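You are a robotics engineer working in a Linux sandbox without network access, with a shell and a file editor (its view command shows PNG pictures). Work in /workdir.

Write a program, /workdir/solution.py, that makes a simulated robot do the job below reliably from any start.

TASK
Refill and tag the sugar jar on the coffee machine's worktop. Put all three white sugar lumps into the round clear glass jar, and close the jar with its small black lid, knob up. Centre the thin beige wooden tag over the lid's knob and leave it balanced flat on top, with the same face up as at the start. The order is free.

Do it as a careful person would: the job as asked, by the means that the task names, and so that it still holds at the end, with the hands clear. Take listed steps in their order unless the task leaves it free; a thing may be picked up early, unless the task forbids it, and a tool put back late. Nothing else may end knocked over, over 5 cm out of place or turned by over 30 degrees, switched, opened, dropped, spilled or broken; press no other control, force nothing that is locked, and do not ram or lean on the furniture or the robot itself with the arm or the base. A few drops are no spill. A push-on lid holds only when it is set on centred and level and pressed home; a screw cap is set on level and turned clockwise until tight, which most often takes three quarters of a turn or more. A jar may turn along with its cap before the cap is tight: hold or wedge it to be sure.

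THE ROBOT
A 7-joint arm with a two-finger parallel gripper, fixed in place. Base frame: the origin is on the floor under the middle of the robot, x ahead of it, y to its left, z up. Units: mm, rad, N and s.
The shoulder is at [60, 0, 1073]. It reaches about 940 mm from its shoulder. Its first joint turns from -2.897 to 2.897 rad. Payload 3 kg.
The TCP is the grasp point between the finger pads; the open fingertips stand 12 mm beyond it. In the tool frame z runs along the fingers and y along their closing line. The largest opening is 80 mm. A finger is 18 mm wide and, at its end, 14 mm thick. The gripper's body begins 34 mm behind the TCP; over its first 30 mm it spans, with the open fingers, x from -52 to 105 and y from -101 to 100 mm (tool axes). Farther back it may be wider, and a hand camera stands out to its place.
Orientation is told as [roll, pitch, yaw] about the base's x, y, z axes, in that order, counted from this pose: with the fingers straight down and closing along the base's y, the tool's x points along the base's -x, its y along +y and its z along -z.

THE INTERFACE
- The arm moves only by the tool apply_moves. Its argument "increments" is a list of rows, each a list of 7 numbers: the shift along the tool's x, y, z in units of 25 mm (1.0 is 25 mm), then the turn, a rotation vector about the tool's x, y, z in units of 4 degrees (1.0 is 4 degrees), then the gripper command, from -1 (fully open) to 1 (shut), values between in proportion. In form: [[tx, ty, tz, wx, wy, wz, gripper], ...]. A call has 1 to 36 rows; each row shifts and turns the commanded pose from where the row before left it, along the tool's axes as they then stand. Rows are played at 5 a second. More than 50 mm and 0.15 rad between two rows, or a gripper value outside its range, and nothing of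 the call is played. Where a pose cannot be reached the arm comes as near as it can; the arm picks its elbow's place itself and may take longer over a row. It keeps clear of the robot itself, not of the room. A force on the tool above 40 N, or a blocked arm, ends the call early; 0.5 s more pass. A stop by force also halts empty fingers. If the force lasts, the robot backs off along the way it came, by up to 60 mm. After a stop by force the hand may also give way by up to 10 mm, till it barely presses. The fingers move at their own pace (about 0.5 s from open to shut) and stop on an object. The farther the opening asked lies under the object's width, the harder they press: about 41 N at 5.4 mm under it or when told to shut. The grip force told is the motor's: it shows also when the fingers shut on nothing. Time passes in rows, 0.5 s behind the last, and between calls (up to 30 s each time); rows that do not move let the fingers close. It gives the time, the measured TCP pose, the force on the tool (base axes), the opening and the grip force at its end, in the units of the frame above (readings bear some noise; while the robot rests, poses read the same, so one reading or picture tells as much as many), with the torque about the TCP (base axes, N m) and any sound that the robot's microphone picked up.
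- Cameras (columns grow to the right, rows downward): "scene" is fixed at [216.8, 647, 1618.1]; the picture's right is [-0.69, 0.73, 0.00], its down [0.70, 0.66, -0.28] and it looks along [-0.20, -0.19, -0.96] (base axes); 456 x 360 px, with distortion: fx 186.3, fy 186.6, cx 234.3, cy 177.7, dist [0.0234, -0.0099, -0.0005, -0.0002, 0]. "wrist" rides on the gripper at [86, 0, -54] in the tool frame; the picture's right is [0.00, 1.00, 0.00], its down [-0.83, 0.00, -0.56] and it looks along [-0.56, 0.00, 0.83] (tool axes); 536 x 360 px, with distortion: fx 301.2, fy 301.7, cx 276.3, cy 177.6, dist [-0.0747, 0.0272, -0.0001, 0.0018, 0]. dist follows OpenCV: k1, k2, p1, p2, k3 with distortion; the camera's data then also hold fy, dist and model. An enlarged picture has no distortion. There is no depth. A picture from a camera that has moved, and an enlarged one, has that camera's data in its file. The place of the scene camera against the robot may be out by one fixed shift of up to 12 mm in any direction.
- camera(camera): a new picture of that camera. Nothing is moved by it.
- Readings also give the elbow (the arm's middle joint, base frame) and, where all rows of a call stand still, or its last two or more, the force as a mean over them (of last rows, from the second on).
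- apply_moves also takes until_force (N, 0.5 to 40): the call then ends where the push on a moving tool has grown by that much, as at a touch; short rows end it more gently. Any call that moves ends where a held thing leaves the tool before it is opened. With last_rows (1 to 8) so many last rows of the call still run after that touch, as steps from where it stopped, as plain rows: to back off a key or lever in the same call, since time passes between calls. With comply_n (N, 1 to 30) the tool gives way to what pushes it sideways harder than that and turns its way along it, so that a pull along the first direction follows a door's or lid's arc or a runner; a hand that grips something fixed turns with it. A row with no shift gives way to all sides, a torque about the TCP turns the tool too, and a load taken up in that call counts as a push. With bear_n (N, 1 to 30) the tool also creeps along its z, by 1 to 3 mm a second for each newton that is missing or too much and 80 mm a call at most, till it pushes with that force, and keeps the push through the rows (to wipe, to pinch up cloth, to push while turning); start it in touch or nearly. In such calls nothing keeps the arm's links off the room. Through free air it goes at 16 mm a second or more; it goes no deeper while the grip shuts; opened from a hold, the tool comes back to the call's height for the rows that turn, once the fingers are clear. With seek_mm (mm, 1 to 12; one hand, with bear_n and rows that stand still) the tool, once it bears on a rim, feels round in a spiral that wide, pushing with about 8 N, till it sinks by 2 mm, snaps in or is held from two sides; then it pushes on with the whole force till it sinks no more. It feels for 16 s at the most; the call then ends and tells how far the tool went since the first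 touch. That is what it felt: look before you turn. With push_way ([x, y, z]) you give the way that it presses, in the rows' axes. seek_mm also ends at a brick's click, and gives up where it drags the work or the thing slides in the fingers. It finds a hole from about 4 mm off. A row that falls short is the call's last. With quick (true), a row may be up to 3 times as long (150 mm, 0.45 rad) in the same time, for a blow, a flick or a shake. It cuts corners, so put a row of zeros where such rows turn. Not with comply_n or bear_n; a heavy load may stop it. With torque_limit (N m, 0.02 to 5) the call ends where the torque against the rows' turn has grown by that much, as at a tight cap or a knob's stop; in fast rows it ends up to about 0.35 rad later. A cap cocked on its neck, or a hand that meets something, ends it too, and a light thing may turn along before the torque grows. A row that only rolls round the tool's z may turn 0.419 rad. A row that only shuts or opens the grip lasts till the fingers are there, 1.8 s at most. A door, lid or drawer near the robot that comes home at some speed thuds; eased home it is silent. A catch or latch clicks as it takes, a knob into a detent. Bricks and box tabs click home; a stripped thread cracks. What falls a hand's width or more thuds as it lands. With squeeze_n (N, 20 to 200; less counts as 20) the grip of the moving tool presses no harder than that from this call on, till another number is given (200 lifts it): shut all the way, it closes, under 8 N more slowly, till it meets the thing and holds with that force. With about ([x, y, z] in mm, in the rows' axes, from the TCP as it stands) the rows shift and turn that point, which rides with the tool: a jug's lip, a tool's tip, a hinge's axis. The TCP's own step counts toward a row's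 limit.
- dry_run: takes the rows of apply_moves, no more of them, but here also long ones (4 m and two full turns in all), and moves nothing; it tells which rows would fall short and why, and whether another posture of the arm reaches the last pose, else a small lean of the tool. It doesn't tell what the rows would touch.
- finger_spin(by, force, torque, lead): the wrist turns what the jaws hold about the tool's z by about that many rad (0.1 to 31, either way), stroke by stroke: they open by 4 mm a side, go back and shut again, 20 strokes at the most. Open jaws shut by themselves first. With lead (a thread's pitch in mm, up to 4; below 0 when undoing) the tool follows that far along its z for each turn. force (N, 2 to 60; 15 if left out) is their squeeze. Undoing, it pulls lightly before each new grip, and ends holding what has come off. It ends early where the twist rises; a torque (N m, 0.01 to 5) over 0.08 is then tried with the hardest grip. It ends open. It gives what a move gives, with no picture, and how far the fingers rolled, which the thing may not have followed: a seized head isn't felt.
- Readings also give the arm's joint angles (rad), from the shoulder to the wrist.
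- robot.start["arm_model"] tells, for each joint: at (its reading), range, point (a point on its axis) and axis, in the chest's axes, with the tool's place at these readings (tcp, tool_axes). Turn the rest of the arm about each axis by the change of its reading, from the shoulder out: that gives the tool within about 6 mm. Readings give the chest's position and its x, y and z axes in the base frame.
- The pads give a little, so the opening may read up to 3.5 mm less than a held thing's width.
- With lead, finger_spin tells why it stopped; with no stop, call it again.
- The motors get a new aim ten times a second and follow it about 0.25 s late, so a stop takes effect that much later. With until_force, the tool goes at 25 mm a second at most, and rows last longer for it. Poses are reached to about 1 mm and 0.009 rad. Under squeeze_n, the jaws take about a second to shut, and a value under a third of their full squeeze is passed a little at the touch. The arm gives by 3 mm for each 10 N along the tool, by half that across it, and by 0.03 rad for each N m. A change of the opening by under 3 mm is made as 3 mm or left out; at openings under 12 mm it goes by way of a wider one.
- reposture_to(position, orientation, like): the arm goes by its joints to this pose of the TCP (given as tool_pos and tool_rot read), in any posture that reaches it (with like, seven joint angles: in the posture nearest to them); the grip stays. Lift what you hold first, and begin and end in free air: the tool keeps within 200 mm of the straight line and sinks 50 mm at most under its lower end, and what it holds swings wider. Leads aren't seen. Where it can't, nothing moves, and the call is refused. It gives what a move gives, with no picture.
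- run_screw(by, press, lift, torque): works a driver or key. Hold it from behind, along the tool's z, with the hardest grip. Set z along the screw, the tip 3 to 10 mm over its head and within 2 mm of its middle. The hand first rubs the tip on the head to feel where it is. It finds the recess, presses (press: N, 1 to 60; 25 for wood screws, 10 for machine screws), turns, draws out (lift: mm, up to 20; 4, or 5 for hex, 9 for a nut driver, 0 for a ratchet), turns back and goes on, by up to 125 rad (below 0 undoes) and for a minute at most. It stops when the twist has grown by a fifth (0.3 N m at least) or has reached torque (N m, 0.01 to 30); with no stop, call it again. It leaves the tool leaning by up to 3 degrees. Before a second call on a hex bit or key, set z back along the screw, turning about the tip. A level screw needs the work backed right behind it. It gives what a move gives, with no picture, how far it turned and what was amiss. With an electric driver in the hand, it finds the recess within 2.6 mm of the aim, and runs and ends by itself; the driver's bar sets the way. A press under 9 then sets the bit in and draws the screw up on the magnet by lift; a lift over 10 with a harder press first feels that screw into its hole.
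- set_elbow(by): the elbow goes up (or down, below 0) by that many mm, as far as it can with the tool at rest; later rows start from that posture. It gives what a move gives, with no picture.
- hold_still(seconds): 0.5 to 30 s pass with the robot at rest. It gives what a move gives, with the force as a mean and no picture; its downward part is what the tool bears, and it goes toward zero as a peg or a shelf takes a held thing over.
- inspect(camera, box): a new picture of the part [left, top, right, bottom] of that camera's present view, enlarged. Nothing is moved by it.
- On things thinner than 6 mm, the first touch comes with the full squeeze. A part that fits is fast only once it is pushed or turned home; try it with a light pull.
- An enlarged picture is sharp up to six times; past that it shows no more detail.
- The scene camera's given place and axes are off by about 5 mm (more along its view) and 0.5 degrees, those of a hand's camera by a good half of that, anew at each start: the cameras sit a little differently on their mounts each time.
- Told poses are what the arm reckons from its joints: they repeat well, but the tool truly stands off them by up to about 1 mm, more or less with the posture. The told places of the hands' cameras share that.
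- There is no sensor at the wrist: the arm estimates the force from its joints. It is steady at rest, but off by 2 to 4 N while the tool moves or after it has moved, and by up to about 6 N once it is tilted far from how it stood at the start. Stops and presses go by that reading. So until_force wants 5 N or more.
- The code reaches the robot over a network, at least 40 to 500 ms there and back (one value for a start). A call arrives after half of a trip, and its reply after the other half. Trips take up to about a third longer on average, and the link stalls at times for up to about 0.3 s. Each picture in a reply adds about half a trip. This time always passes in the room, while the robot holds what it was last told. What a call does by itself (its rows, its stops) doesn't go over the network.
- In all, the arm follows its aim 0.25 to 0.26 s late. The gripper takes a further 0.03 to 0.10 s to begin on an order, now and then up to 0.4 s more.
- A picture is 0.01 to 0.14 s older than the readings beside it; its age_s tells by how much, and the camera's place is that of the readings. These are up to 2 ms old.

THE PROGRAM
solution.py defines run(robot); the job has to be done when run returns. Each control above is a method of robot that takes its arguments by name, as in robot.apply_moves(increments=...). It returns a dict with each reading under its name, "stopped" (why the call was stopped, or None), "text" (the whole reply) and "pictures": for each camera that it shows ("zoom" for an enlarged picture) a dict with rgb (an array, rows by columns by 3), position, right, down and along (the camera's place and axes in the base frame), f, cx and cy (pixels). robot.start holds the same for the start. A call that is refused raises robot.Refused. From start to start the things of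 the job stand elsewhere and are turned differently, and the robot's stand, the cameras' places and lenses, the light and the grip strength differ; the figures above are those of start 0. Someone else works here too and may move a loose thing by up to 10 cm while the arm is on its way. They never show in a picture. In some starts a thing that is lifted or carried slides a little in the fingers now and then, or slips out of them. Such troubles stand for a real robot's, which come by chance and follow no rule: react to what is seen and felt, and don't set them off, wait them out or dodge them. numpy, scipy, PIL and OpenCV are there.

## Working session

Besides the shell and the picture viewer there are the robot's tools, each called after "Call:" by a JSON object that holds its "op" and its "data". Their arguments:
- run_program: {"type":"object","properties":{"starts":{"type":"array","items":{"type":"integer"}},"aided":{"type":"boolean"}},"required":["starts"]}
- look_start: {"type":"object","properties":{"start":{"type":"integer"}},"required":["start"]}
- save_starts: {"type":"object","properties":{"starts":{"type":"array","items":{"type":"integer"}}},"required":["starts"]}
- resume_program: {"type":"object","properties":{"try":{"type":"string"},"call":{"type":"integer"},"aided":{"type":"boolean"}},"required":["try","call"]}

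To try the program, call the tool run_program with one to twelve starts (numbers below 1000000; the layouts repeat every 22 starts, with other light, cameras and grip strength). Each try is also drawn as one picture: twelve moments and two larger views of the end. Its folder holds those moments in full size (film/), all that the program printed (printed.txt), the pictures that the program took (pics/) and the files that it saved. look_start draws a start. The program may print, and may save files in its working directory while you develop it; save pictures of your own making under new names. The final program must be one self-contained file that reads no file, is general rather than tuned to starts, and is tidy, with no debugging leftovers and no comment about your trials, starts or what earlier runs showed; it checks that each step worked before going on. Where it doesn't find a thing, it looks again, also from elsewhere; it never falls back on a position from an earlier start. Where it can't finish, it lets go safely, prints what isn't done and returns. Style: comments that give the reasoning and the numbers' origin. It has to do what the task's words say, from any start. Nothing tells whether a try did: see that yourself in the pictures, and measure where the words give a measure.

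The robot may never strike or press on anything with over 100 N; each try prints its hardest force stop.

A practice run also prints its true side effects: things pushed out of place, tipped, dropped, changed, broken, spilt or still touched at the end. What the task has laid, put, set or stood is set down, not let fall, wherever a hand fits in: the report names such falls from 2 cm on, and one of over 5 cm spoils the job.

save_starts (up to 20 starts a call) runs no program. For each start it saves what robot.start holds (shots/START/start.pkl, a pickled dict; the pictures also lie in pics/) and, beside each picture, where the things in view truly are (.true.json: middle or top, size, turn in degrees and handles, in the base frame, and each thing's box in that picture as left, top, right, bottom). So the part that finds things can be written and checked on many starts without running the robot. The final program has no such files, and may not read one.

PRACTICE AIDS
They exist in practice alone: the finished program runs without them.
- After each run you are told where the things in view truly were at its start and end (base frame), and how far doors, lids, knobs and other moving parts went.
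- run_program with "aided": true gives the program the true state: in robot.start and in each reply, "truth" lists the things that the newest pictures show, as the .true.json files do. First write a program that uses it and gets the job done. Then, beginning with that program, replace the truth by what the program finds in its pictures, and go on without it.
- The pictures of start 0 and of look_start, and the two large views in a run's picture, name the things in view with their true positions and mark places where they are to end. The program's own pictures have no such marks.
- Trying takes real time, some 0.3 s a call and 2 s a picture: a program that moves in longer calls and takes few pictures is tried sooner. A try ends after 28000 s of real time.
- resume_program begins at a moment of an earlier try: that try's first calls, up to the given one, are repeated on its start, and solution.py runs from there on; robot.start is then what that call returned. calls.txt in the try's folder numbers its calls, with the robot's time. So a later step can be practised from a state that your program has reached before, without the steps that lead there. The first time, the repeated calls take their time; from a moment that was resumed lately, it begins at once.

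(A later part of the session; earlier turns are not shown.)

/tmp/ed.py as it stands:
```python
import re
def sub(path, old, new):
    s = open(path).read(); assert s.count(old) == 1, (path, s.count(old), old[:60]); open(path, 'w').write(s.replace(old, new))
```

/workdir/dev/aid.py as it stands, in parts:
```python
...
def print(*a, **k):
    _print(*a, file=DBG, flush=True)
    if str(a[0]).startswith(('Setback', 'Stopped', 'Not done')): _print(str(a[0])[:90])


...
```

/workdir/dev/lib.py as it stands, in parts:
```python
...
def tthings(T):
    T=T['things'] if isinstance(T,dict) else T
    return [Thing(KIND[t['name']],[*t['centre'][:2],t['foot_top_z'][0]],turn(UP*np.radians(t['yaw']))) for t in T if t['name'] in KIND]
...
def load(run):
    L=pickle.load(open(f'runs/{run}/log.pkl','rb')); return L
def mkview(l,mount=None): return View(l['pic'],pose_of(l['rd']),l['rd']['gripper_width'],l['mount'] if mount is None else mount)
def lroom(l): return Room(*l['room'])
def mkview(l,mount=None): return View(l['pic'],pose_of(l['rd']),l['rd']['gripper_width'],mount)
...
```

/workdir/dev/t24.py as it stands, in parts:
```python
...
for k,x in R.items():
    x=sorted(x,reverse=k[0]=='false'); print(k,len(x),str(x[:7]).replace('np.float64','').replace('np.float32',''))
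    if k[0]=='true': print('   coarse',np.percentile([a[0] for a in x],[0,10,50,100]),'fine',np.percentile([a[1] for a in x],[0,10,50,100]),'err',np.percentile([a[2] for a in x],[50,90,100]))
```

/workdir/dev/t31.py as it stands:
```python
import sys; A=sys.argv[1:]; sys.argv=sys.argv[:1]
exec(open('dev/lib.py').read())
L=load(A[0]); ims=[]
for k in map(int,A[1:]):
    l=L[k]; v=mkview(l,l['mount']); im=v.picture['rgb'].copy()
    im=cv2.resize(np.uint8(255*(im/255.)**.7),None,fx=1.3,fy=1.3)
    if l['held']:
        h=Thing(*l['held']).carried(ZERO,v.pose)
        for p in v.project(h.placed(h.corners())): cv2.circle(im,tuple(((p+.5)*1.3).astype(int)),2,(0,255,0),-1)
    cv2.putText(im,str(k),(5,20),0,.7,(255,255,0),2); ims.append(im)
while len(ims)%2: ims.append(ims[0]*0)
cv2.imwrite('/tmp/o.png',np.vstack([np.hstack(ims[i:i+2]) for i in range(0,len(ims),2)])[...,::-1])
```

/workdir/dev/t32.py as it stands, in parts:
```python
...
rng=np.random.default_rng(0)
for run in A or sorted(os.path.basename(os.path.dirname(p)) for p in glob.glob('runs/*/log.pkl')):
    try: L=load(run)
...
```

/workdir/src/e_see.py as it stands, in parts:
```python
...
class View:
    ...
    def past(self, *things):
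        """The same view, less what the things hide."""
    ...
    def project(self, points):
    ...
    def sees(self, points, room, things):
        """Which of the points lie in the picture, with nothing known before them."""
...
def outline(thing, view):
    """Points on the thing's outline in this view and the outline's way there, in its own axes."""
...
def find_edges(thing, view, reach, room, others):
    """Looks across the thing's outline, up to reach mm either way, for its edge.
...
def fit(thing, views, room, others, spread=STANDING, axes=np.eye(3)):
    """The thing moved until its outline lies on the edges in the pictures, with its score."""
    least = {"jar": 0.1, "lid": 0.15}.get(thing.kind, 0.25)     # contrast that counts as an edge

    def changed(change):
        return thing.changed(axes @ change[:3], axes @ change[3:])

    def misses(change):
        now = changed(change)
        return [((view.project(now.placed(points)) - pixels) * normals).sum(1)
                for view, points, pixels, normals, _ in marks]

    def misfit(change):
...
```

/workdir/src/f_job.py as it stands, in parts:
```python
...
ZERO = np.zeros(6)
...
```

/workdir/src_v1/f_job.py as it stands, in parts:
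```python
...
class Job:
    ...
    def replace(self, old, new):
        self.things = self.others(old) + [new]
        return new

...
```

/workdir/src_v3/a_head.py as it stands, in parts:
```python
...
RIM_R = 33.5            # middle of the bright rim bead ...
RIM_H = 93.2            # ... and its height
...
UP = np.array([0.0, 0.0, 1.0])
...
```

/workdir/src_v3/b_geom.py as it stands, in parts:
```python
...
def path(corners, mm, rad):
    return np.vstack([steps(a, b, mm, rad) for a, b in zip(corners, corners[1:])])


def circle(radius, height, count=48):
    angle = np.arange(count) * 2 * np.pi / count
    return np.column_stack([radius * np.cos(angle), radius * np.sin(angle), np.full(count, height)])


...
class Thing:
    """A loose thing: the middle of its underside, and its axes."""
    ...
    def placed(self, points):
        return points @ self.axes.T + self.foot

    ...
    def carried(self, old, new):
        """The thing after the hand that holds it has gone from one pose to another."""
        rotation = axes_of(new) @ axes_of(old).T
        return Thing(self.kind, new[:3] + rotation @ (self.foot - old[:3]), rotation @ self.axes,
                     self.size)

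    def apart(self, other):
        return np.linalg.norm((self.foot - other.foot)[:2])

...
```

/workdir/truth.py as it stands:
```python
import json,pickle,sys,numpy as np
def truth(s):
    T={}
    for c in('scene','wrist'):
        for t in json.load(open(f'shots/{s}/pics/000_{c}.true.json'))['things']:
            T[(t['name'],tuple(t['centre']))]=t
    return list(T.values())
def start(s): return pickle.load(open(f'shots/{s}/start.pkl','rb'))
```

```bash
cd /workdir && cut -c1-170 runs/014_start6/dbg.txt | sed -n '18,200p' | grep -v "match \["
```

```text
  TRUTH in hand: lump [ 0.3  0.5 15.7] tilt 0 w 15.4 (look 11)
  TRUTH new place: lump [-173.6  101.9    5.7] tilt 0 (look 11)
[63|11|121s] measure_jar: True jar[-173.1  101.5    0. ] y2 t0.0 s1.00 err[ 0.1 -0.6  0.3] truetilt 0
  TRUTH in hand: lump [ 0.6  0.6 16.4] tilt 0 w 15.4 (look 12)
[67|12|126s] measure_jar: True jar[-173.2  101.6    0. ] y2 t0.0 s1.00 err[ 0.1 -0.4  0.3] truetilt 0
[73|12|152s] approach: [-189.9  124.3   78. ] [-100.6   -8.6    0. ] open 76 q3 0.05
  TRUTH new place: lump [-175.7  102.6   17.7] tilt 0 (look 13)
  TRUTH new place: lump [-221.6  131.6   17.7] tilt 0 (look 15)
  TRUTH new place: jar [-220.9  130.9   -0.3] tilt 0 (look 15)
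  TRUTH new place: lump [-220.2  130.2    5.7] tilt 0 (look 15)
  TRUTH new place: lump [-208.9  128.7   17.7] tilt 0 (look 16)
  TRUTH new place: jar [-206.8  128.    -0.3] tilt 0 (look 16)
  TRUTH new place: lump [-206.8  128.     5.7] tilt 0 (look 16)
[102|18|198s] take_stock: jar[-205.6  128.9    0. ] y-2 t0.0 s1.00; lid[260.1  -1.3   8. ] y45 t0.0 s1.34; coaster[260.3   0.2   0. ] y1 t0.0 s0.95; tag[ 86.3 -64.7   0. 
[102|18|198s] slide_jar: 
[104|18|211s] approach: [-91.5  76.5  16.5] [89.  11.5  0. ] open 80 q3 -0.29
[106|19|212s] confirm: lump[-90.5 104.7  -0. ] y1 t0.0 s0.81 err[ 0.9 -0.7  0.3] truetilt 0
[116|20|231s] confirm: lump[-90.6 104.5  -0. ] y-2 t0.0 s1.00 err[ 0.6 -0.7  0.3] truetilt 0
[123|20|248s] take: lump w 15.4
[124|20|256s] approach: [-205.6  128.9   83. ] [0. 0. 0.] open 30 q3 -0.22
  TRUTH in hand: lump [-1.6  0.6 18.7] tilt 12 w 15.4 (look 21)
[126|21|257s] measure_jar: True jar[-206.   128.4    0. ] y-3 t0.0 s1.00 err[ 0.9 -0.3  0.3] truetilt 0
  TRUTH in hand: lump [-1.3  1.2 18.7] tilt 12 w 15.4 (look 22)
[132|22|264s] measure_jar: True jar[-206.   128.4    0. ] y-3 t0.0 s0.98 err[ 0.8 -0.3  0.3] truetilt 0
  TRUTH new place: lump [-223.7  145.     5.7] tilt 180 (look 23)
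[145|25|288s] take_stock: jar[-205.7  128.6   -0. ] y0 t0.0 s1.00; lid[260.1  -1.1   8. ] y45 t0.0 s1.32; coaster[260.3   0.4   0. ] y16 t0.0 s0.91; tag[ 86.3 -64.5   0. 
[147|25|302s] approach: [-184.9  117.7   68. ] [62.2  0.   0. ] open 76 q3 -0.27
  TRUTH new place: lump [-156.6   99.    17.7] tilt 0 (look 28)
  TRUTH new place: jar [-154.5  101.1   -0.3] tilt 0 (look 28)
  TRUTH new place: lump [-170.7  117.4    5.7] tilt 180 (look 28)
  TRUTH new place: lump [-154.5   99.7    5.7] tilt 0 (look 28)
[176|31|347s] take_stock: jar[-152.7  100.5   -0. ] y-2 t0.0 s1.00; lid[260.3  -1.6   8. ] y45 t0.0 s1.37; coaster[260.4   0.    0. ] y17 t0.0 s0.93; tag[ 86.2 -64.7   0.
[176|31|347s] slide_jar: 
[178|31|362s] approach: [260.3  -1.6  40. ] [-150.    0.    0.] open 36 q3 -0.46
[180|32|363s] confirm: lid[259.4   0.    8. ] y45 t0.0 s1.50 err[-0.5 -1.   0.3] truetilt 0
Setback: the hand's way is no longer clear.
[191|35|382s] take_stock: jar[-153.   100.6   -0. ] y-1 t0.0 s0.98; lid[259.8  -1.2   8. ] y45 t0.0 s1.33; coaster[260.  -0.   0.] y-1 t0.0 s0.93; tag[ 86.2 -64.8   0. ] 
[193|35|393s] approach: [259.8  -1.2  40. ] [0. 0. 0.] open 36 q3 -0.25
[195|36|394s] confirm: lid[260.   -1.7   8. ] y45 t0.0 s1.34 err[-1.3 -2.6  0.3] truetilt 0
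[205|37|410s] confirm: lid[259.5  -0.6   8. ] y45 t0.0 s1.26 err[-0.9 -1.4  0.3] truetilt 0
[212|37|424s] take: lid w 17.0
[213|37|431s] approach: [-152.3  100.7  121.6] [-67.5  -0.1  -0.3] open 36 q3 -0.05
  TRUTH in hand: lid [ 0.7 -0.  33.1] tilt 0 w 17.0 (look 38)
[215|38|432s] measure_jar: True jar[-154.2  100.1   -0. ] y-1 t0.0 s1.00 err[-0.5 -0.9  0.3] truetilt 0
[215|38|432s] measure_held: [ 2.6  0.  29.4] tilt 2.0 s0.00 err[-1.8  0.7  3.7] truetilt 0
  TRUTH in hand: lid [ 1.3  0.2 34.2] tilt 2 w 17.0 (look 39)
[221|39|440s] measure_held: [ 0.  -0.  32.7] tilt 0.7 s0.00 err[ 1.  -0.7  1.5] truetilt 2
  TRUTH in hand: lid [ 0.8  0.8 32.7] tilt 1 w 17.0 (look 40)
[225|40|444s] measure_held: [ 0.  -0.  32.7] tilt 0.7 s0.00 err[ 0.4 -1.   0. ] truetilt 1
  [226] stop: stopped in row 12: the force on the tool changed by as much as was ask [633.3, 426.1, 1036.6] w 17.0 []
[226|40|449s] set_on_jar: -0.4
  TRUTH new place: lid [-155.2  100.4   88.7] tilt 0 (look 41)
[231|41|455s] measure_jar: True lid[-153.9   99.9   89. ] y42 t0.0 s0.49 err[ 0.6 -1.2  0.3] truetilt 0
[233|41|462s] approach: [ 84.  -65.7  17.1] [-66.4 -17.2   0. ] open 62 q3 -0.21
[235|42|464s] confirm: tag[ 87.5 -63.9   0. ] y24 t0.0 s0.73 err[ 1.7 -1.8  0.3] truetilt 0
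[243|43|479s] confirm: tag[ 86.1 -64.7  -0. ] y23 t0.0 s1.00 err[ 0.  -1.3  0.3] truetilt 0
  [250] stop: stopped in row 5: the force on the tool changed by as much as was aske [684.9, 139.8, 929.5] w 62.1 []
[252|43|496s] take: tag w 47.0
  [253] stop: stopped in row 16: the held thing left the tool; the commanded pose is [590.1, 386.4, 1082.0] w 18.9 ['heard: thud']
Setback: the arm stopped in row 16: the held thing left the tool; the commanded pose is now the measured one.
  TRUTH new place: tag [-156.7   12.7   -0.3] tilt 0 (look 44)
[263|46|516s] take_stock: jar[-153.3   99.4   -0. ] y45 t0.0 s0.00; lid[-153.3   99.4   89. ] y45 t0.0 s0.55; coaster[260.3   0.1   0. ] y1 t0.0 s0.91; tag[-155.4   12.6 
[269|48|530s] take_stock: jar[-153.5   99.8    0. ] y45 t0.0 s0.00; lid[-153.5   99.8   89. ] y45 t0.0 s0.75; coaster[260.4   0.3   0. ] y18 t0.0 s0.98; tag[-155.6   12.6
[271|48|547s] approach: [-184.6    1.2   17.6] [-68.6 -22.9   0. ] open 72 q3 0.44
[273|49|549s] confirm: tag[-155.6   12.1    0. ] y21 t0.0 s1.00 err[ 0.3 -1.2  0.3] truetilt 0
[279|50|558s] confirm: tag[-150.8   14.3   -0. ] y21 t0.0 s0.74 err[ 5.2 -3.   0.3] truetilt 0
  [288] stop: stopped in row 5: the force on the tool changed by as much as was aske [546.9, 375.4, 929.7] w 71.8 []
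[290|50|577s] take: tag w 47.0
[291|50|581s] approach: [  -0.1 -150.9   14.4] [  0.  -22.8   0.1] open 61.0 q3 -0.39
  TRUTH in hand: tag [-18.5   0.1  23.8] tilt 0 w 47.0 (look 51)
  [298] stop: stopped in row 13: the force on the tool changed by as much as was ask [566.0, 140.2, 929.8] w 47.0 []
[300|51|601s] put_down: 
  TRUTH new place: tag [  -0.5 -123.9   -0.3] tilt 0 (look 52)
[309|54|614s] take_stock: jar[-153.2   99.8   -0. ] y45 t0.0 s0.00; lid[-153.2   99.8   89. ] y45 t0.0 s0.89; coaster[260.3   0.1   0. ] y1 t0.0 s0.97; tag[   1.1 -124.4 
[311|54|622s] approach: [   1.  -126.7   17.1] [ -0.7 -17.2   0. ] open 62 q3 -0.36
[313|55|623s] confirm: tag[   0.6 -124.2    0. ] y89 t0.0 s1.00 err[ 0.5 -1.   0.3] truetilt 0
[319|56|633s] confirm: tag[   0.6 -123.8   -0. ] y89 t0.0 s1.00 err[ 0.8 -0.7  0.3] truetilt 0
  [328] stop: stopped in row 5: the force on the tool changed by as much as was aske [583.1, 156.8, 929.3] w 61.0 []
[330|56|651s] take: tag w 47.0
[331|56|657s] approach: [-155.3   98.9  139. ] [-67.5 -17.1   0.1] open 62 q3 0.03
  TRUTH in hand: tag [ 3.   0.7 14.1] tilt 0 w 47.0 (look 57)
[333|57|658s] measure_jar: True lid[-153.9   99.7   89. ] y50 t0.0 s0.70 err[ 0.4 -1.4  0.3] truetilt 0
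[333|57|658s] measure_held: [ 2.2  0.  14. ] tilt 16.7 s0.00 err[ 0.5 -0.9  0.4] truetilt 0
  TRUTH in hand: tag [ 3.3 -0.2 14.1] tilt 0 w 47.0 (look 58)
[339|58|664s] measure_held: [ 2.2  0.  14. ] tilt 16.7 s0.00 err[ 1.1 -0.2  0.5] truetilt 0
[339|58|664s] measure_jar: True lid[-154.5  100.1   89. ] y55 t0.0 s0.78 err[ 0.3 -0.8  0.3] truetilt 0
  [340] stop: stopped in row 12: the force on the tool changed by as much as was ask [631.5, 426.3, 1054.3] w 47.0 []
[340|58|668s] set_on_jar: -0.0
  TRUTH in hand: tag [ 3.6 -0.  13.9] tilt 0 w 47.0 (look 59)
[342|59|669s] measure_jar: True lid[-154.6  100.2   89. ] y55 t0.0 s0.93 err[ 0.3 -0.5  0.3] truetilt 0
[347|60|676s] confirm: tag[-153.7   99.5  125. ] y23 t0.0 s1.00 err[ 1.4 -0.7  0.3] truetilt 0
[350|61|682s] confirm: tag[-153.7   99.5  125. ] y23 t0.0 s1.00 err[ 1.4 -0.7  0.3] truetilt 0
cpu 86.749743793
END 
```

```bash
cd /workdir && cut -c1-170 runs/014_start28/dbg.txt | sed -n '18,200p' | grep -v "match \["
```

```text
[67|11|127s] approach: [-172.9  102.1   83. ] [-67.5   0.    0. ] open 30 q3 0.11
  TRUTH in hand: lump [ 0.2  0.  14.6] tilt 0 w 15.3 (look 12)
  TRUTH new place: lump [-173.6  101.7    6.5] tilt 0 (look 12)
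[69|12|128s] measure_jar: True jar[-173.3  102.4    0. ] y-32 t0.0 s0.98 err[ 0.7 -0.7 -0.5] truetilt 0
  TRUTH in hand: lump [ 0.2  0.6 15.1] tilt 0 w 15.3 (look 13)
[75|13|134s] measure_jar: False jar[-173.3  102.4    0. ] y-32 t0.0 s0.98 err[ 0.7 -0.7 -0.5] truetilt 0
Setback: the jar is no longer where it was.
[78|13|142s] approach: [ -50.  -120.7   15.2] [ 0. -0. -0.] open 29.3 q3 -0.02
  TRUTH in hand: lump [ 0.2  0.5 14.4] tilt 0 w 15.3 (look 14)
  [85] stop: stopped in row 13: the force on the tool changed by as much as was ask [551.0, 196.3, 929.7] w 15.3 []
[87|14|161s] put_down: 
  TRUTH new place: lump [ -49.8 -121.     0.5] tilt 0 (look 15)
[96|17|174s] take_stock: jar[-173.   103.2    0. ] y1 t0.0 s1.00; lid[260.   -0.9   8. ] y45 t0.0 s1.44; coaster[260.2   0.1   0. ] y19 t0.0 s0.92; tag[ 86.2 -64.6   0. ]
[98|17|184s] approach: [ -49.4 -121.    15. ] [-0.3  0.   0. ] open 30 q3 -0.01
[100|18|185s] confirm: lump[ -49.9 -120.7    0. ] y-0 t0.0 s1.00 err[ 0.1  0.2 -0.5] truetilt 0
[106|19|194s] confirm: lump[ -50.1 -120.3   -0. ] y-0 t0.0 s1.00 err[ 0.3  0.7 -0.5] truetilt 0
[113|19|207s] take: lump w 15.3
[114|19|212s] approach: [-173.   103.2   83. ] [-67.5   0.    0. ] open 30 q3 0.17
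  TRUTH in hand: lump [ 0.5  0.3 14.6] tilt 0 w 15.3 (look 20)
[116|20|213s] measure_jar: True jar[-173.3  102.2    0. ] y-13 t0.0 s0.91 err[ 0.6 -0.8 -0.5] truetilt 0
  TRUTH in hand: lump [ 1.1 -0.1 14.2] tilt 0 w 15.3 (look 21)
[122|21|219s] measure_jar: True jar[-172.9  102.5    0. ] y-15 t0.0 s1.00 err[ 1.  -0.9 -0.5] truetilt 0
[128|21|244s] approach: [-189.4  125.3   78. ] [-101.4   -8.6    0. ] open 76 q3 0.02
  TRUTH new place: lump [-162.3   84.7    6.5] tilt 90 (look 22)
  TRUTH new place: lump [-212.5  113.7    6.5] tilt 90 (look 24)
  TRUTH new place: jar [-223.8  132.1    0.5] tilt 0 (look 24)
  TRUTH new place: lump [-223.1  132.8    6.5] tilt 0 (look 24)
[157|27|289s] take_stock: jar[-222.7  133.4   -0. ] y-0 t0.0 s1.00; lid[260.3  -0.8   8. ] y45 t0.0 s1.45; coaster[260.3   0.3   0. ] y17 t0.0 s0.90; tag[ 86.2 -64.5   0.
[157|27|289s] slide_jar: 
[159|27|303s] approach: [-92.  103.8  19.9] [89.5 17.2  5.7] open 30 q3 -0.13
[161|28|304s] confirm: lump[-90.5 104.4  -0. ] y1 t0.0 s1.00 err[-0.4 -0.9 -0.5] truetilt 0
[169|29|321s] confirm: lump[-90.7 104.3  -0. ] y-1 t0.0 s1.00 err[-0.5 -0.8 -0.5] truetilt 0
[176|29|336s] take: lump w 15.1
[177|29|341s] approach: [-222.7  133.4   83. ] [0. 0. 0.] open 30 q3 -0.22
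  TRUTH in hand: lump [-2.2  0.7 22.9] tilt 19 w 15.1 (look 30)
[179|30|342s] measure_jar: True jar[-223.1  133.    -0. ] y-2 t0.0 s1.00 err[ 1.1  0.2 -0.5] truetilt 0
  TRUTH in hand: lump [-2.   0.4 23.4] tilt 19 w 15.1 (look 31)
[183|31|346s] measure_jar: True jar[-223.2  133.1   -0. ] y-1 t0.0 s1.00 err[ 1.1  0.3 -0.5] truetilt 0
  TRUTH new place: lump [-229.5  159.     6.5] tilt 90 (look 32)
[196|34|370s] take_stock: jar[-222.8  133.5   -0. ] y-0 t0.0 s1.00; lid[260.5  -0.6   8. ] y45 t0.0 s1.45; coaster[260.5   0.5   0. ] y1 t0.0 s0.94; tag[ 86.4 -64.4   0. 
[198|34|384s] approach: [-202.2  122.3   68. ] [61.4  0.   0. ] open 76 q3 -0.29
  TRUTH new place: jar [-170.8  104.5    0.5] tilt 0 (look 37)
  TRUTH new place: lump [-177.1  130.7    6.5] tilt 90 (look 37)
  TRUTH new place: lump [-170.8  105.9    6.5] tilt 0 (look 37)
[225|40|426s] take_stock: jar[-170.   105.5   -0. ] y0 t0.0 s0.98; lid[260.2  -0.4   8. ] y45 t0.0 s1.47; coaster[260.3   0.6   0. ] y17 t0.0 s0.92; tag[ 86.2 -64.3   0. 
[225|40|426s] slide_jar: 
[227|40|441s] approach: [260.2  -1.5  41.2] [ 0.  -8.6  0. ] open 36 q3 -0.44
[229|41|442s] confirm: lid[259.5   0.2   8. ] y45 t0.0 s1.40 err[-0.6 -1.  -0.5] truetilt 0
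[235|42|450s] confirm: lid[259.9   0.7   8. ] y45 t0.0 s1.20 err[ 0.  -1.  -0.5] truetilt 0
[242|42|462s] take: lid w 17.2
[243|42|470s] approach: [-170.7  104.7  122. ] [-45.   -8.6  -0.2] open 36 q3 -0.37
  TRUTH in hand: lid [ 4.4 -0.4 32.5] tilt 0 w 17.2 (look 43)
[245|43|471s] measure_jar: True jar[-170.7  105.1   -0. ] y-2 t0.0 s1.00 err[ 0.5  0.3 -0.5] truetilt 0
[245|43|471s] measure_held: [ 3.9  0.  32.8] tilt 8.6 s0.00 err[ 0.5  0.4 -0.2] truetilt 0
  TRUTH in hand: lid [ 4.2  0.  32.4] tilt 0 w 17.2 (look 44)
[251|44|478s] measure_held: [ 3.9  0.  32.8] tilt 8.6 s0.00 err[ 0.3 -0.  -0.3] truetilt 0
  [252] stop: stopped in row 12: the force on the tool changed by as much as was ask [624.6, 441.4, 1036.5] w 17.2 []
[252|44|483s] set_on_jar: -0.0
  TRUTH new place: lid [-170.8  105.9   89.5] tilt 0 (look 45)
[257|45|488s] measure_jar: True lid[-170.9  105.4   89. ] y40 t0.0 s0.65 err[-0.5 -0.3 -0.5] truetilt 0
[259|45|495s] approach: [ 85.1 -64.8  16.2] [-66.5  -8.6   0. ] open 62 q3 -0.54
[261|46|496s] confirm: tag[ 86.8 -63.7  -0. ] y24 t0.0 s1.00 err[ 1.1 -1.1 -0.5] truetilt 0
[271|47|513s] confirm: tag[ 86.1 -64.2  -0. ] y24 t0.0 s1.00 err[ 0.3 -1.  -0.5] truetilt 0
  [280] stop: stopped in row 5: the force on the tool changed by as much as was aske [686.5, 140.8, 928.4] w 62.1 []
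[282|47|531s] take: tag w 47.1
[283|47|536s] approach: [-171.6  104.7  138.9] [-45.   -8.7   0.1] open 62 q3 -0.33
  TRUTH in hand: tag [ 2.4  0.3 13.3] tilt 0 w 47.1 (look 48)
[285|48|537s] measure_jar: True lid[-170.8  105.2   89. ] y41 t0.0 s0.91 err[-0.5 -0.5 -0.5] truetilt 0
[285|48|537s] measure_held: [ 1.9 -0.  12.9] tilt 8.7 s0.00 err[ 0.5 -0.3  0.5] truetilt 0
  TRUTH in hand: tag [ 1.4 -0.2 12.7] tilt 0 w 47.1 (look 49)
[291|49|542s] measure_held: [ 1.9  0.  12.9] tilt 8.7 s0.00 err[-0.5  0.2 -0.2] truetilt 0
[291|49|542s] measure_jar: True lid[-170.9  105.1   89. ] y42 t0.0 s0.97 err[-0.7 -0.5 -0.5] truetilt 0
  [292] stop: stopped in row 10: the force on the tool changed by as much as was ask [626.1, 441.4, 1052.9] w 47.1 []
[292|49|546s] set_on_jar: 0.4
  TRUTH in hand: tag [ 1.9  0.5 12.8] tilt 0 w 47.1 (look 50)
[294|50|547s] measure_jar: True lid[-170.5  105.6   89. ] y43 t0.0 s1.00 err[-0.1 -0.4 -0.5] truetilt 0
[299|51|553s] confirm: tag[-170.2  106.   125. ] y45 t0.0 s0.98 err[ 0.4 -0.3 -0.5] truetilt 0
[302|52|559s] confirm: tag[-170.2  106.   125. ] y45 t0.0 s0.98 err[ 0.4 -0.3 -0.5] truetilt 0
cpu 68.176030279
END 
```

```bash
cd /workdir && python3 dev/t31.py 014_start28 13 21 22 24 && cp /tmp/o.png /tmp/o1.png && python3 dev/t31.py 014_start6 42 50
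```

```text
(no output)
```

View /tmp/o1.png

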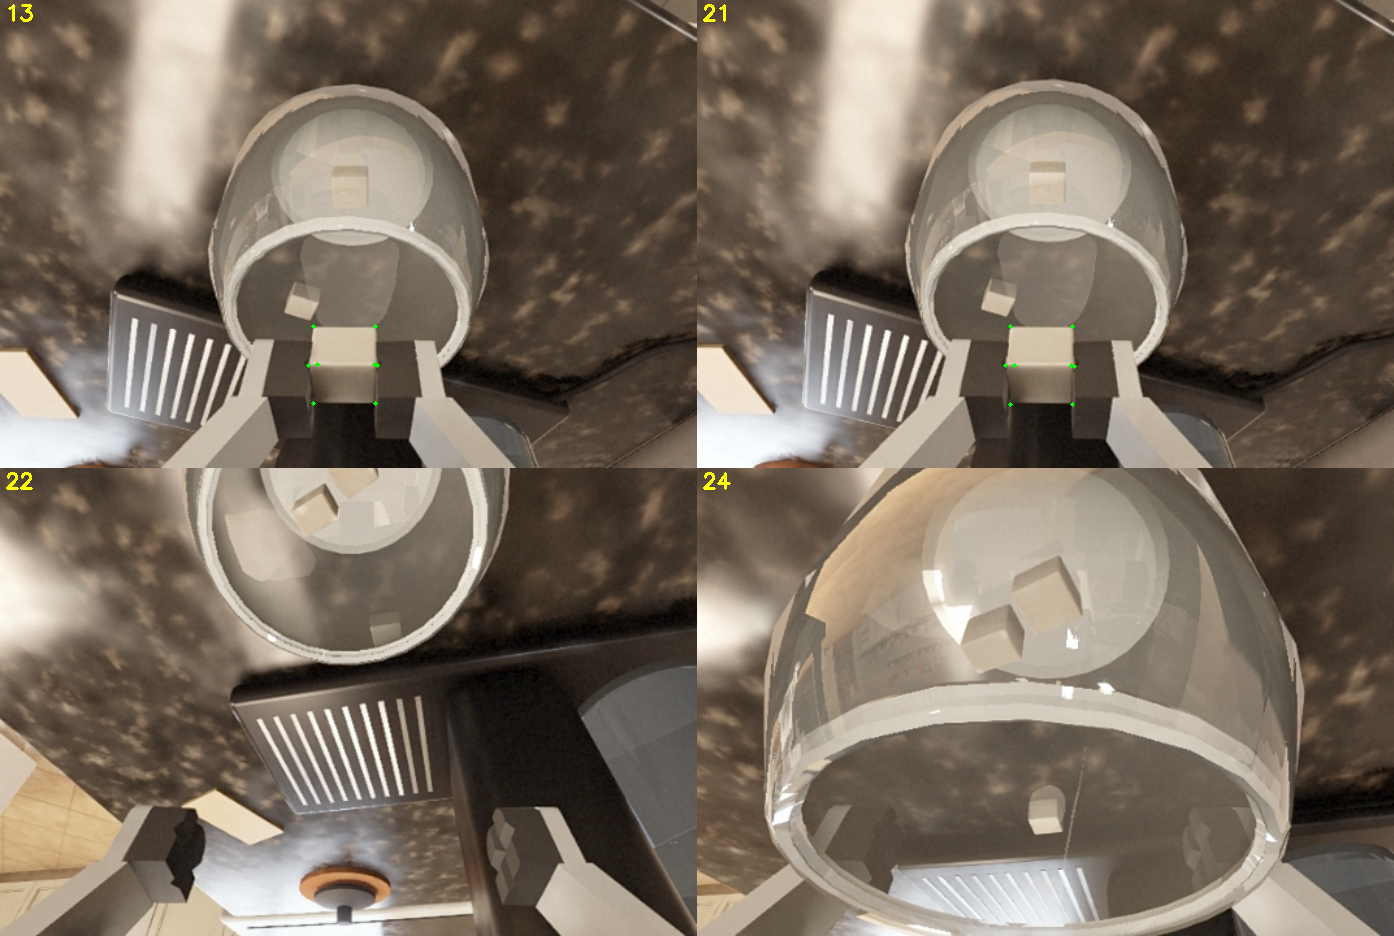

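View /tmp/o.png

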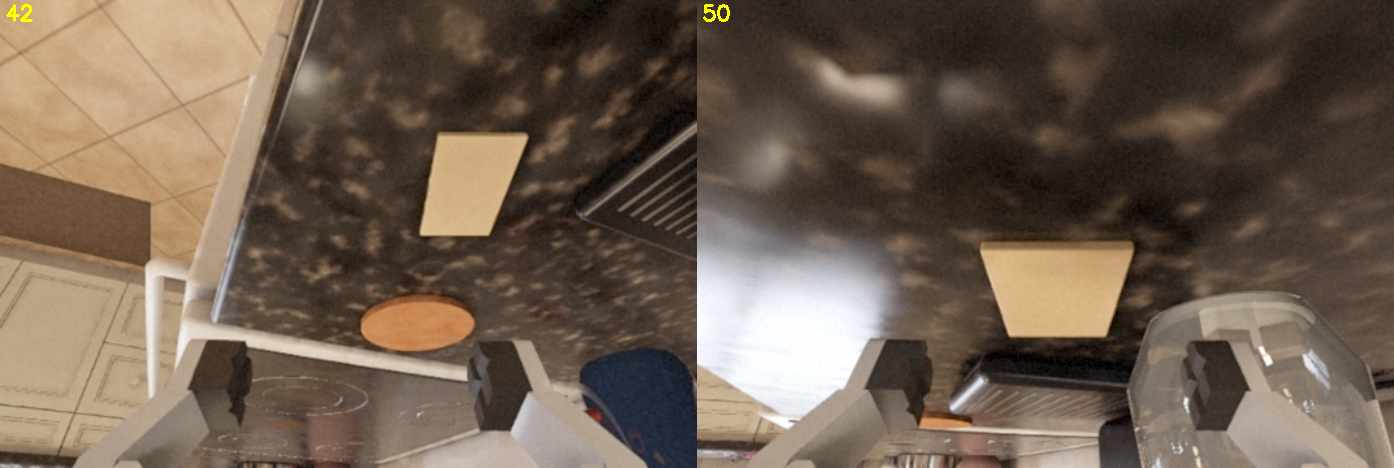

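```bash
cd /workdir && cat > /tmp/v.py <<'E'
import sys; sys.argv=sys.argv[:1]
exec(open('dev/lib.py').read())
l=load('014_start28')[13]; v=mkview(l,l['mount']); room=lroom(l)
T=[Thing(*t) for t in l['things']]; jar=[t for t in T if t.kind=='jar'][0]
v=v.past(Thing(*l['held']).carried(ZERO,v.pose))
im=cv2.resize(v.picture['rgb'],None,fx=3,fy=3)
for span,col in ((6,(255,0,0)),(1.5,(0,255,0))):
    pts,px,n,c=find_edges(jar,v,span,room,[])
    print(span,c.round(2))
    for p in px: cv2.circle(im,tuple(((p+.5)*3).astype(int)),2,col,-1)
f=fit(jar,[v],room,[]); print(f.foot-jar.foot,f.score,f.yaw-jar.yaw,f.tilt)
for p in v.project(f.placed(circle(RIM_R,RIM_H))): cv2.circle(im,tuple(((p+.5)*3).astype(int)),1,(0,0,255),-1)
cv2.imwrite('/tmp/o.png',im[300:1000,400:1200,::-1])
E
python3 /tmp/v.py
```

```text
6 [1.09 1.03 0.95 0.89 0.87 0.86 0.79 0.68 0.61 0.54 0.54 0.54 0.6  0.58 0.55 0.55 0.56 0.4  0.35 0.2  0.27 0.31 0.23 0.23 0.21 0.45 0.61 0.69 0.65 0.63 0.65 0.66 0.59 0.54 0.55 0.53 0.61 0.72 0.88
 0.93 0.85 0.91 0.9  1.3 ]
1.5 [1.09 1.03 0.95 0.89 0.87 0.86 0.79 0.68 0.61 0.54 0.54 0.54 0.6  0.58 0.55 0.55 0.56 0.4  0.35 0.2  0.2  0.21 0.23 0.23 0.21 0.45 0.61 0.69 0.65 0.63 0.65 0.66 0.59 0.54 0.55 0.53 0.61 0.72 0.88
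 0.93 0.85 0.91 0.9  0.83]
[ 0.19 -0.24  0.  ] 0.0 0.010522864342816352 1.2315401808637593e-05
```

View /tmp/o.png

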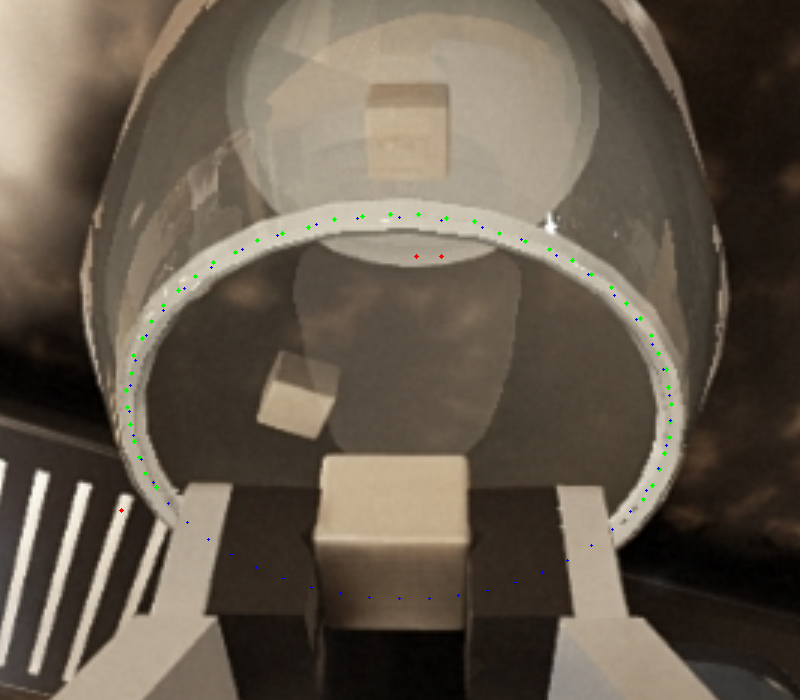

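```bash
cd /workdir && python3 - <<'E'
exec(open('/tmp/ed.py').read())
f='src/e_see.py'
sub(f,'''    def changed(change):
        return thing.changed(axes''','''    if thing.size is None:      # a turn of a round thing doesn't show
        spread = np.r_[spread[:5], 0.0002]

    def changed(change):
        return thing.changed(axes''')
sub(f,'''# that counts as an edge

    if''','''# that counts as an edge
    if''') if False else None
s=open(f).read().replace('''# contrast that counts as an edge

    if thing.size''','''# contrast that counts as an edge
    if thing.size'''); open(f,'w').write(s)
E
cat > dev/t34.py <<'E'
import sys,os; A=sys.argv[1:]; sys.argv=sys.argv[:1]
exec(open('dev/lib.py').read())
rng=np.random.default_rng(0); E={}
for run in sorted(os.path.basename(os.path.dirname(p)) for p in glob.glob('runs/*/log.pkl')):
    L=load(run)
    for k,l in enumerate(L):
        if not isinstance(l,dict) or l.get('mount') is None or len(l['mount'])!=6 or not l.get('truth') or 'things' not in l: continue
        if l.get('held') and l['held'][0]=='tag': continue
        t=[x for x in tthings(l['truth']) if x.kind=='tag']
        if not t: continue
        t=t[0]; room=lroom(l); v=mkview(l,l['mount']); T=[Thing(*x) for x in l['things'] if x[0]!='tag']; T=[x for x in T if x.apart(t)>20]
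        t.foot[2]+=room.top-915
        if v.sees(t.placed(outline(t,v)[0]),room,T).mean()<.7: continue
        g=t.changed([*rng.uniform(-2,2,2),0],UP*rng.uniform(-.03,.03)); grey=v.grey
        ims={'grey':grey,'lin':v.rgb@np.float32([1,.4,-1.2]),'ratio':100*(v.rgb@np.float32([2,.8,-2.8]))/(grey+grey.mean()),'sqrt':14*np.sqrt((v.rgb@np.float32([1,.4,-1.2])).clip(0)+5)-30}
        out=[]
        for n,im in ims.items():
            v.grey=im; f=fit(g,[v],room,T); e=f.apart(t); E.setdefault(n,[]).append((e,f.score,np.linalg.norm(t.foot-v.place)<260)); out.append((n,round(e,1),round(f.score,2)))
        if any(o[1]>2.5 or o[2]<.75 for o in out): print(run,k,l['tag'][:20],round(np.linalg.norm(t.foot-v.place)),out)
for n,e in E.items():
    e=np.array(e)
    for near in (1,0):
        x=e[e[:,2]==near]; print(n,near,len(x),'err',np.percentile(x[:,0],[50,90,100]),'score',np.percentile(x[:,1],[0,5,50]))
E
python3 dev/t34.py | sed 's/np.float64//g' | tail -50
```

```text
014_start28 32 look_round/survey/fi 498 [('grey', (1.4), (1.0)), ('lin', (1.3), (1.0)), ('ratio', (4.3), (0.52)), ('sqrt', (1.3), (1.0))]
014_start28 33 look_round/survey/fi 416 [('grey', (1.2), (1.0)), ('lin', (1.1), (1.0)), ('ratio', (4.3), (0.48)), ('sqrt', (1.2), (1.0))]
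014_start28 34 look_round/survey/fi 508 [('grey', (2.3), (1.0)), ('lin', (1.5), (1.0)), ('ratio', (2.6), (0.53)), ('sqrt', (1.3), (1.0))]
014_start28 38 look_round/survey/sl 495 [('grey', (1.3), (1.0)), ('lin', (1.2), (1.0)), ('ratio', (4.0), (0.5)), ('sqrt', (1.2), (1.0))]
014_start28 39 look_round/survey/sl 417 [('grey', (0.9), (1.0)), ('lin', (0.9), (1.0)), ('ratio', (4.0), (0.49)), ('sqrt', (0.9), (1.0))]
014_start28 40 look_round/survey/sl 508 [('grey', (2.4), (1.0)), ('lin', (1.7), (1.0)), ('ratio', (3.1), (0.4)), ('sqrt', (1.5), (1.0))]
014_start28 46 take/fetch/place_tag 240 [('grey', (1.6), (1.0)), ('lin', (1.3), (1.0)), ('ratio', (0.6), (0.52)), ('sqrt', (1.1), (1.0))]
014_start28 47 take/fetch/place_tag 121 [('grey', (1.0), (1.0)), ('lin', (1.0), (1.0)), ('ratio', (0.3), (0.71)), ('sqrt', (0.9), (0.96))]
014_start6 5 take/fetch/add_lump/ 342 [('grey', (2.0), (0.87)), ('lin', (1.5), (0.97)), ('ratio', (1.4), (0.51)), ('sqrt', (1.4), (1.0))]
014_start6 7 bring/add_lump/fill_ 419 [('grey', (5.5), (0.45)), ('lin', (1.9), (0.62)), ('ratio', (2.2), (0.9)), ('sqrt', (2.5), (0.78))]
014_start6 8 add_lump/fill_jar/pe 405 [('grey', (5.4), (0.31)), ('lin', (1.4), (0.59)), ('ratio', (2.5), (1.0)), ('sqrt', (1.9), (0.57))]
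014_start6 11 bring/add_lump/fill_ 420 [('grey', (3.9), (0.49)), ('lin', (3.2), (0.73)), ('ratio', (2.3), (0.9)), ('sqrt', (2.4), (0.72))]
014_start6 12 add_lump/fill_jar/pe 406 [('grey', (5.1), (0.36)), ('lin', (0.9), (0.6)), ('ratio', (2.0), (0.98)), ('sqrt', (1.3), (0.6))]
014_start6 16 look_round/survey/sl 503 [('grey', (1.7), (1.0)), ('lin', (1.6), (1.0)), ('ratio', (4.7), (0.54)), ('sqrt', (1.6), (1.0))]
014_start6 17 look_round/survey/sl 424 [('grey', (1.2), (1.0)), ('lin', (1.1), (1.0)), ('ratio', (4.3), (0.52)), ('sqrt', (1.2), (1.0))]
014_start6 18 look_round/survey/sl 515 [('grey', (2.2), (1.0)), ('lin', (2.0), (1.0)), ('ratio', (2.4), (0.49)), ('sqrt', (1.8), (1.0))]
014_start6 23 look_round/survey/fi 503 [('grey', (1.4), (1.0)), ('lin', (1.4), (1.0)), ('ratio', (4.5), (0.53)), ('sqrt', (1.4), (1.0))]
014_start6 24 look_round/survey/fi 425 [('grey', (1.1), (1.0)), ('lin', (1.1), (1.0)), ('ratio', (4.1), (0.53)), ('sqrt', (1.2), (1.0))]
014_start6 25 look_round/survey/fi 514 [('grey', (2.0), (1.0)), ('lin', (1.7), (1.0)), ('ratio', (2.4), (0.55)), ('sqrt', (1.5), (1.0))]
014_start6 29 look_round/survey/sl 502 [('grey', (1.3), (1.0)), ('lin', (1.2), (1.0)), ('ratio', (4.4), (0.53)), ('sqrt', (1.3), (1.0))]
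014_start6 30 look_round/survey/sl 423 [('grey', (1.4), (1.0)), ('lin', (1.3), (1.0)), ('ratio', (4.6), (0.53)), ('sqrt', (1.4), (1.0))]
014_start6 31 look_round/survey/sl 514 [('grey', (2.0), (1.0)), ('lin', (1.8), (1.0)), ('ratio', (2.2), (0.4)), ('sqrt', (1.6), (1.0))]
014_start6 33 look_round/survey/pe 503 [('grey', (1.6), (1.0)), ('lin', (1.6), (1.0)), ('ratio', (4.5), (0.53)), ('sqrt', (1.6), (1.0))]
014_start6 34 look_round/survey/pe 423 [('grey', (1.0), (1.0)), ('lin', (1.0), (1.0)), ('ratio', (4.1), (0.52)), ('sqrt', (1.2), (1.0))]
014_start6 35 look_round/survey/pe 515 [('grey', (2.3), (1.0)), ('lin', (2.0), (1.0)), ('ratio', (2.5), (0.52)), ('sqrt', (1.8), (1.0))]
014_start6 38 bring/set_on_jar/clo 410 [('grey', (3.0), (0.66)), ('lin', (1.8), (0.69)), ('ratio', (2.6), (0.82)), ('sqrt', (3.1), (0.97))]
014_start6 39 set_on_jar/close_jar 396 [('grey', (4.4), (0.49)), ('lin', (1.7), (0.68)), ('ratio', (2.8), (0.92)), ('sqrt', (2.0), (0.68))]
014_start6 40 set_on_jar/close_jar 398 [('grey', (1.5), (0.46)), ('lin', (2.0), (0.66)), ('ratio', (2.8), (0.85)), ('sqrt', (2.2), (0.66))]
014_start6 41 close_jar/persist 410 [('grey', (3.9), (0.53)), ('lin', (2.2), (0.71)), ('ratio', (2.6), (0.78)), ('sqrt', (2.4), (0.72))]
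014_start6 42 take/fetch/place_tag 251 [('grey', (2.5), (0.73)), ('lin', (1.2), (0.97)), ('ratio', (2.3), (0.52)), ('sqrt', (1.1), (0.99))]
014_start6 43 take/fetch/place_tag 128 [('grey', (1.3), (1.0)), ('lin', (1.3), (1.0)), ('ratio', (0.8), (0.7)), ('sqrt', (1.2), (1.0))]
014_start6 44 look_round/survey/pe 561 [('grey', (1.5), (1.0)), ('lin', (1.6), (1.0)), ('ratio', (4.5), (0.5)), ('sqrt', (1.5), (1.0))]
014_start6 45 look_round/survey/pe 583 [('grey', (0.5), (1.0)), ('lin', (0.7), (1.0)), ('ratio', (5.2), (0.49)), ('sqrt', (0.8), (1.0))]
014_start6 46 look_round/survey/pe 454 [('grey', (1.3), (1.0)), ('lin', (1.3), (1.0)), ('ratio', (3.3), (0.53)), ('sqrt', (1.3), (1.0))]
014_start6 47 look_round/survey/pe 343 [('grey', (1.1), (1.0)), ('lin', (1.1), (1.0)), ('ratio', (2.7), (0.5)), ('sqrt', (1.1), (1.0))]
014_start6 48 look_round/survey/pe 394 [('grey', (0.7), (1.0)), ('lin', (0.7), (1.0)), ('ratio', (4.8), (0.5)), ('sqrt', (0.8), (1.0))]
014_start6 49 take/fetch/place_tag 243 [('grey', (1.2), (1.0)), ('lin', (1.2), (1.0)), ('ratio', (0.5), (0.53)), ('sqrt', (1.1), (1.0))]
014_start6 50 take/fetch/place_tag 161 [('grey', (6.0), (0.74)), ('lin', (1.0), (1.0)), ('ratio', (0.0), (0.44)), ('sqrt', (0.9), (0.96))]
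014_start6 52 look_round/survey/fe 467 [('grey', (1.8), (1.0)), ('lin', (1.7), (1.0)), ('ratio', (3.3), (0.47)), ('sqrt', (1.8), (1.0))]
014_start6 53 look_round/survey/fe 440 [('grey', (1.2), (1.0)), ('lin', (1.1), (1.0)), ('ratio', (4.3), (0.5)), ('sqrt', (1.2), (1.0))]
014_start6 54 look_round/survey/fe 447 [('grey', (2.2), (1.0)), ('lin', (2.1), (1.0)), ('ratio', (3.1), (0.44)), ('sqrt', (2.0), (1.0))]
014_start6 55 take/fetch/place_tag 224 [('grey', (1.1), (1.0)), ('lin', (1.2), (1.0)), ('ratio', (2.4), (0.4)), ('sqrt', (1.2), (1.0))]
grey 1 48 err [1.09 2.01 6.02] score [0.64 0.74 1.  ]
grey 0 217 err [1.23 3.33 8.84] score [0.26 0.51 1.  ]
lin 1 48 err [1.05 1.38 4.14] score [0.64 0.89 1.  ]
lin 0 217 err [1.15 2.02 6.34] score [0.02 0.69 1.  ]
ratio 1 48 err [0.8  2.15 2.61] score [0.35 0.4  0.69]
ratio 0 217 err [2.81 4.57 5.19] score [0.26 0.39 0.49]
sqrt 1 48 err [0.99 1.25 1.48] score [0.75 0.93 1.  ]
sqrt 0 217 err [1.16 1.94 5.54] score [0.   0.72 1.  ]
```

```bash
cd /workdir && sed -i 's/if any(o\[1\]>2.5 or o\[2\]<.75 for o in out): print(run,k,l\[.tag.\]\[:20\],round(np.linalg.norm(t.foot-v.place)),out)/if out[3][2]<.7 or out[3][1]>3: print(run,k,l["tag"][:20],room.local(t.foot).round(),round(np.linalg.norm(t.foot-v.place)),out[0],out[3])/' dev/t34.py && python3 dev/t34.py | sed 's/np.float64//g' | head -30
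```

```text
009_start1 6 take/add_lump [103. -75.   0.] 510 ('grey', (8.8), (0.51)) ('sqrt', (1.1), (0.0))
013_start6 8 add_lump/fill_jar/pe [ 85. -64.   0.] 407 ('grey', (4.6), (0.31)) ('sqrt', (1.3), (0.61))
013_start6 19 take/fetch/add_lump/ [ 85. -64.   0.] 389 ('grey', (7.2), (0.52)) ('sqrt', (3.8), (1.0))
013_start6 49 look_round/survey/pe [-200.  166.  125.] 492 ('grey', (3.1), (0.26)) ('sqrt', (0.4), (0.2))
014_start28 8 bring/add_lump/fill_ [ 85. -64.   0.] 417 ('grey', (7.0), (0.54)) ('sqrt', (4.8), (0.69))
014_start28 12 bring/add_lump/fill_ [ 85. -64.   0.] 416 ('grey', (3.8), (0.48)) ('sqrt', (1.0), (0.59))
014_start28 20 bring/add_lump/fill_ [ 85. -64.   0.] 417 ('grey', (3.6), (0.48)) ('sqrt', (1.3), (0.67))
014_start28 22 slide_jar/fetch/add_ [ 85. -64.   0.] 393 ('grey', (7.0), (0.73)) ('sqrt', (5.5), (0.85))
014_start6 8 add_lump/fill_jar/pe [ 85. -64.   0.] 405 ('grey', (5.4), (0.31)) ('sqrt', (1.9), (0.57))
014_start6 12 add_lump/fill_jar/pe [ 85. -64.   0.] 406 ('grey', (5.1), (0.36)) ('sqrt', (1.3), (0.6))
014_start6 38 bring/set_on_jar/clo [ 85. -64.   0.] 410 ('grey', (3.0), (0.66)) ('sqrt', (3.1), (0.97))
014_start6 39 set_on_jar/close_jar [ 85. -64.   0.] 396 ('grey', (4.4), (0.49)) ('sqrt', (2.0), (0.68))
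014_start6 40 set_on_jar/close_jar [ 85. -64.   0.] 398 ('grey', (1.5), (0.46)) ('sqrt', (2.2), (0.66))
grey 1 48 err [1.09 2.01 6.02] score [0.64 0.74 1.  ]
grey 0 217 err [1.23 3.33 8.84] score [0.26 0.51 1.  ]
lin 1 48 err [1.05 1.38 4.14] score [0.64 0.89 1.  ]
lin 0 217 err [1.15 2.02 6.34] score [0.02 0.69 1.  ]
ratio 1 48 err [0.8  2.15 2.61] score [0.35 0.4  0.69]
ratio 0 217 err [2.81 4.57 5.19] score [0.26 0.39 0.49]
sqrt 1 48 err [0.99 1.25 1.48] score [0.75 0.93 1.  ]
sqrt 0 217 err [1.16 1.94 5.54] score [0.   0.72 1.  ]
```

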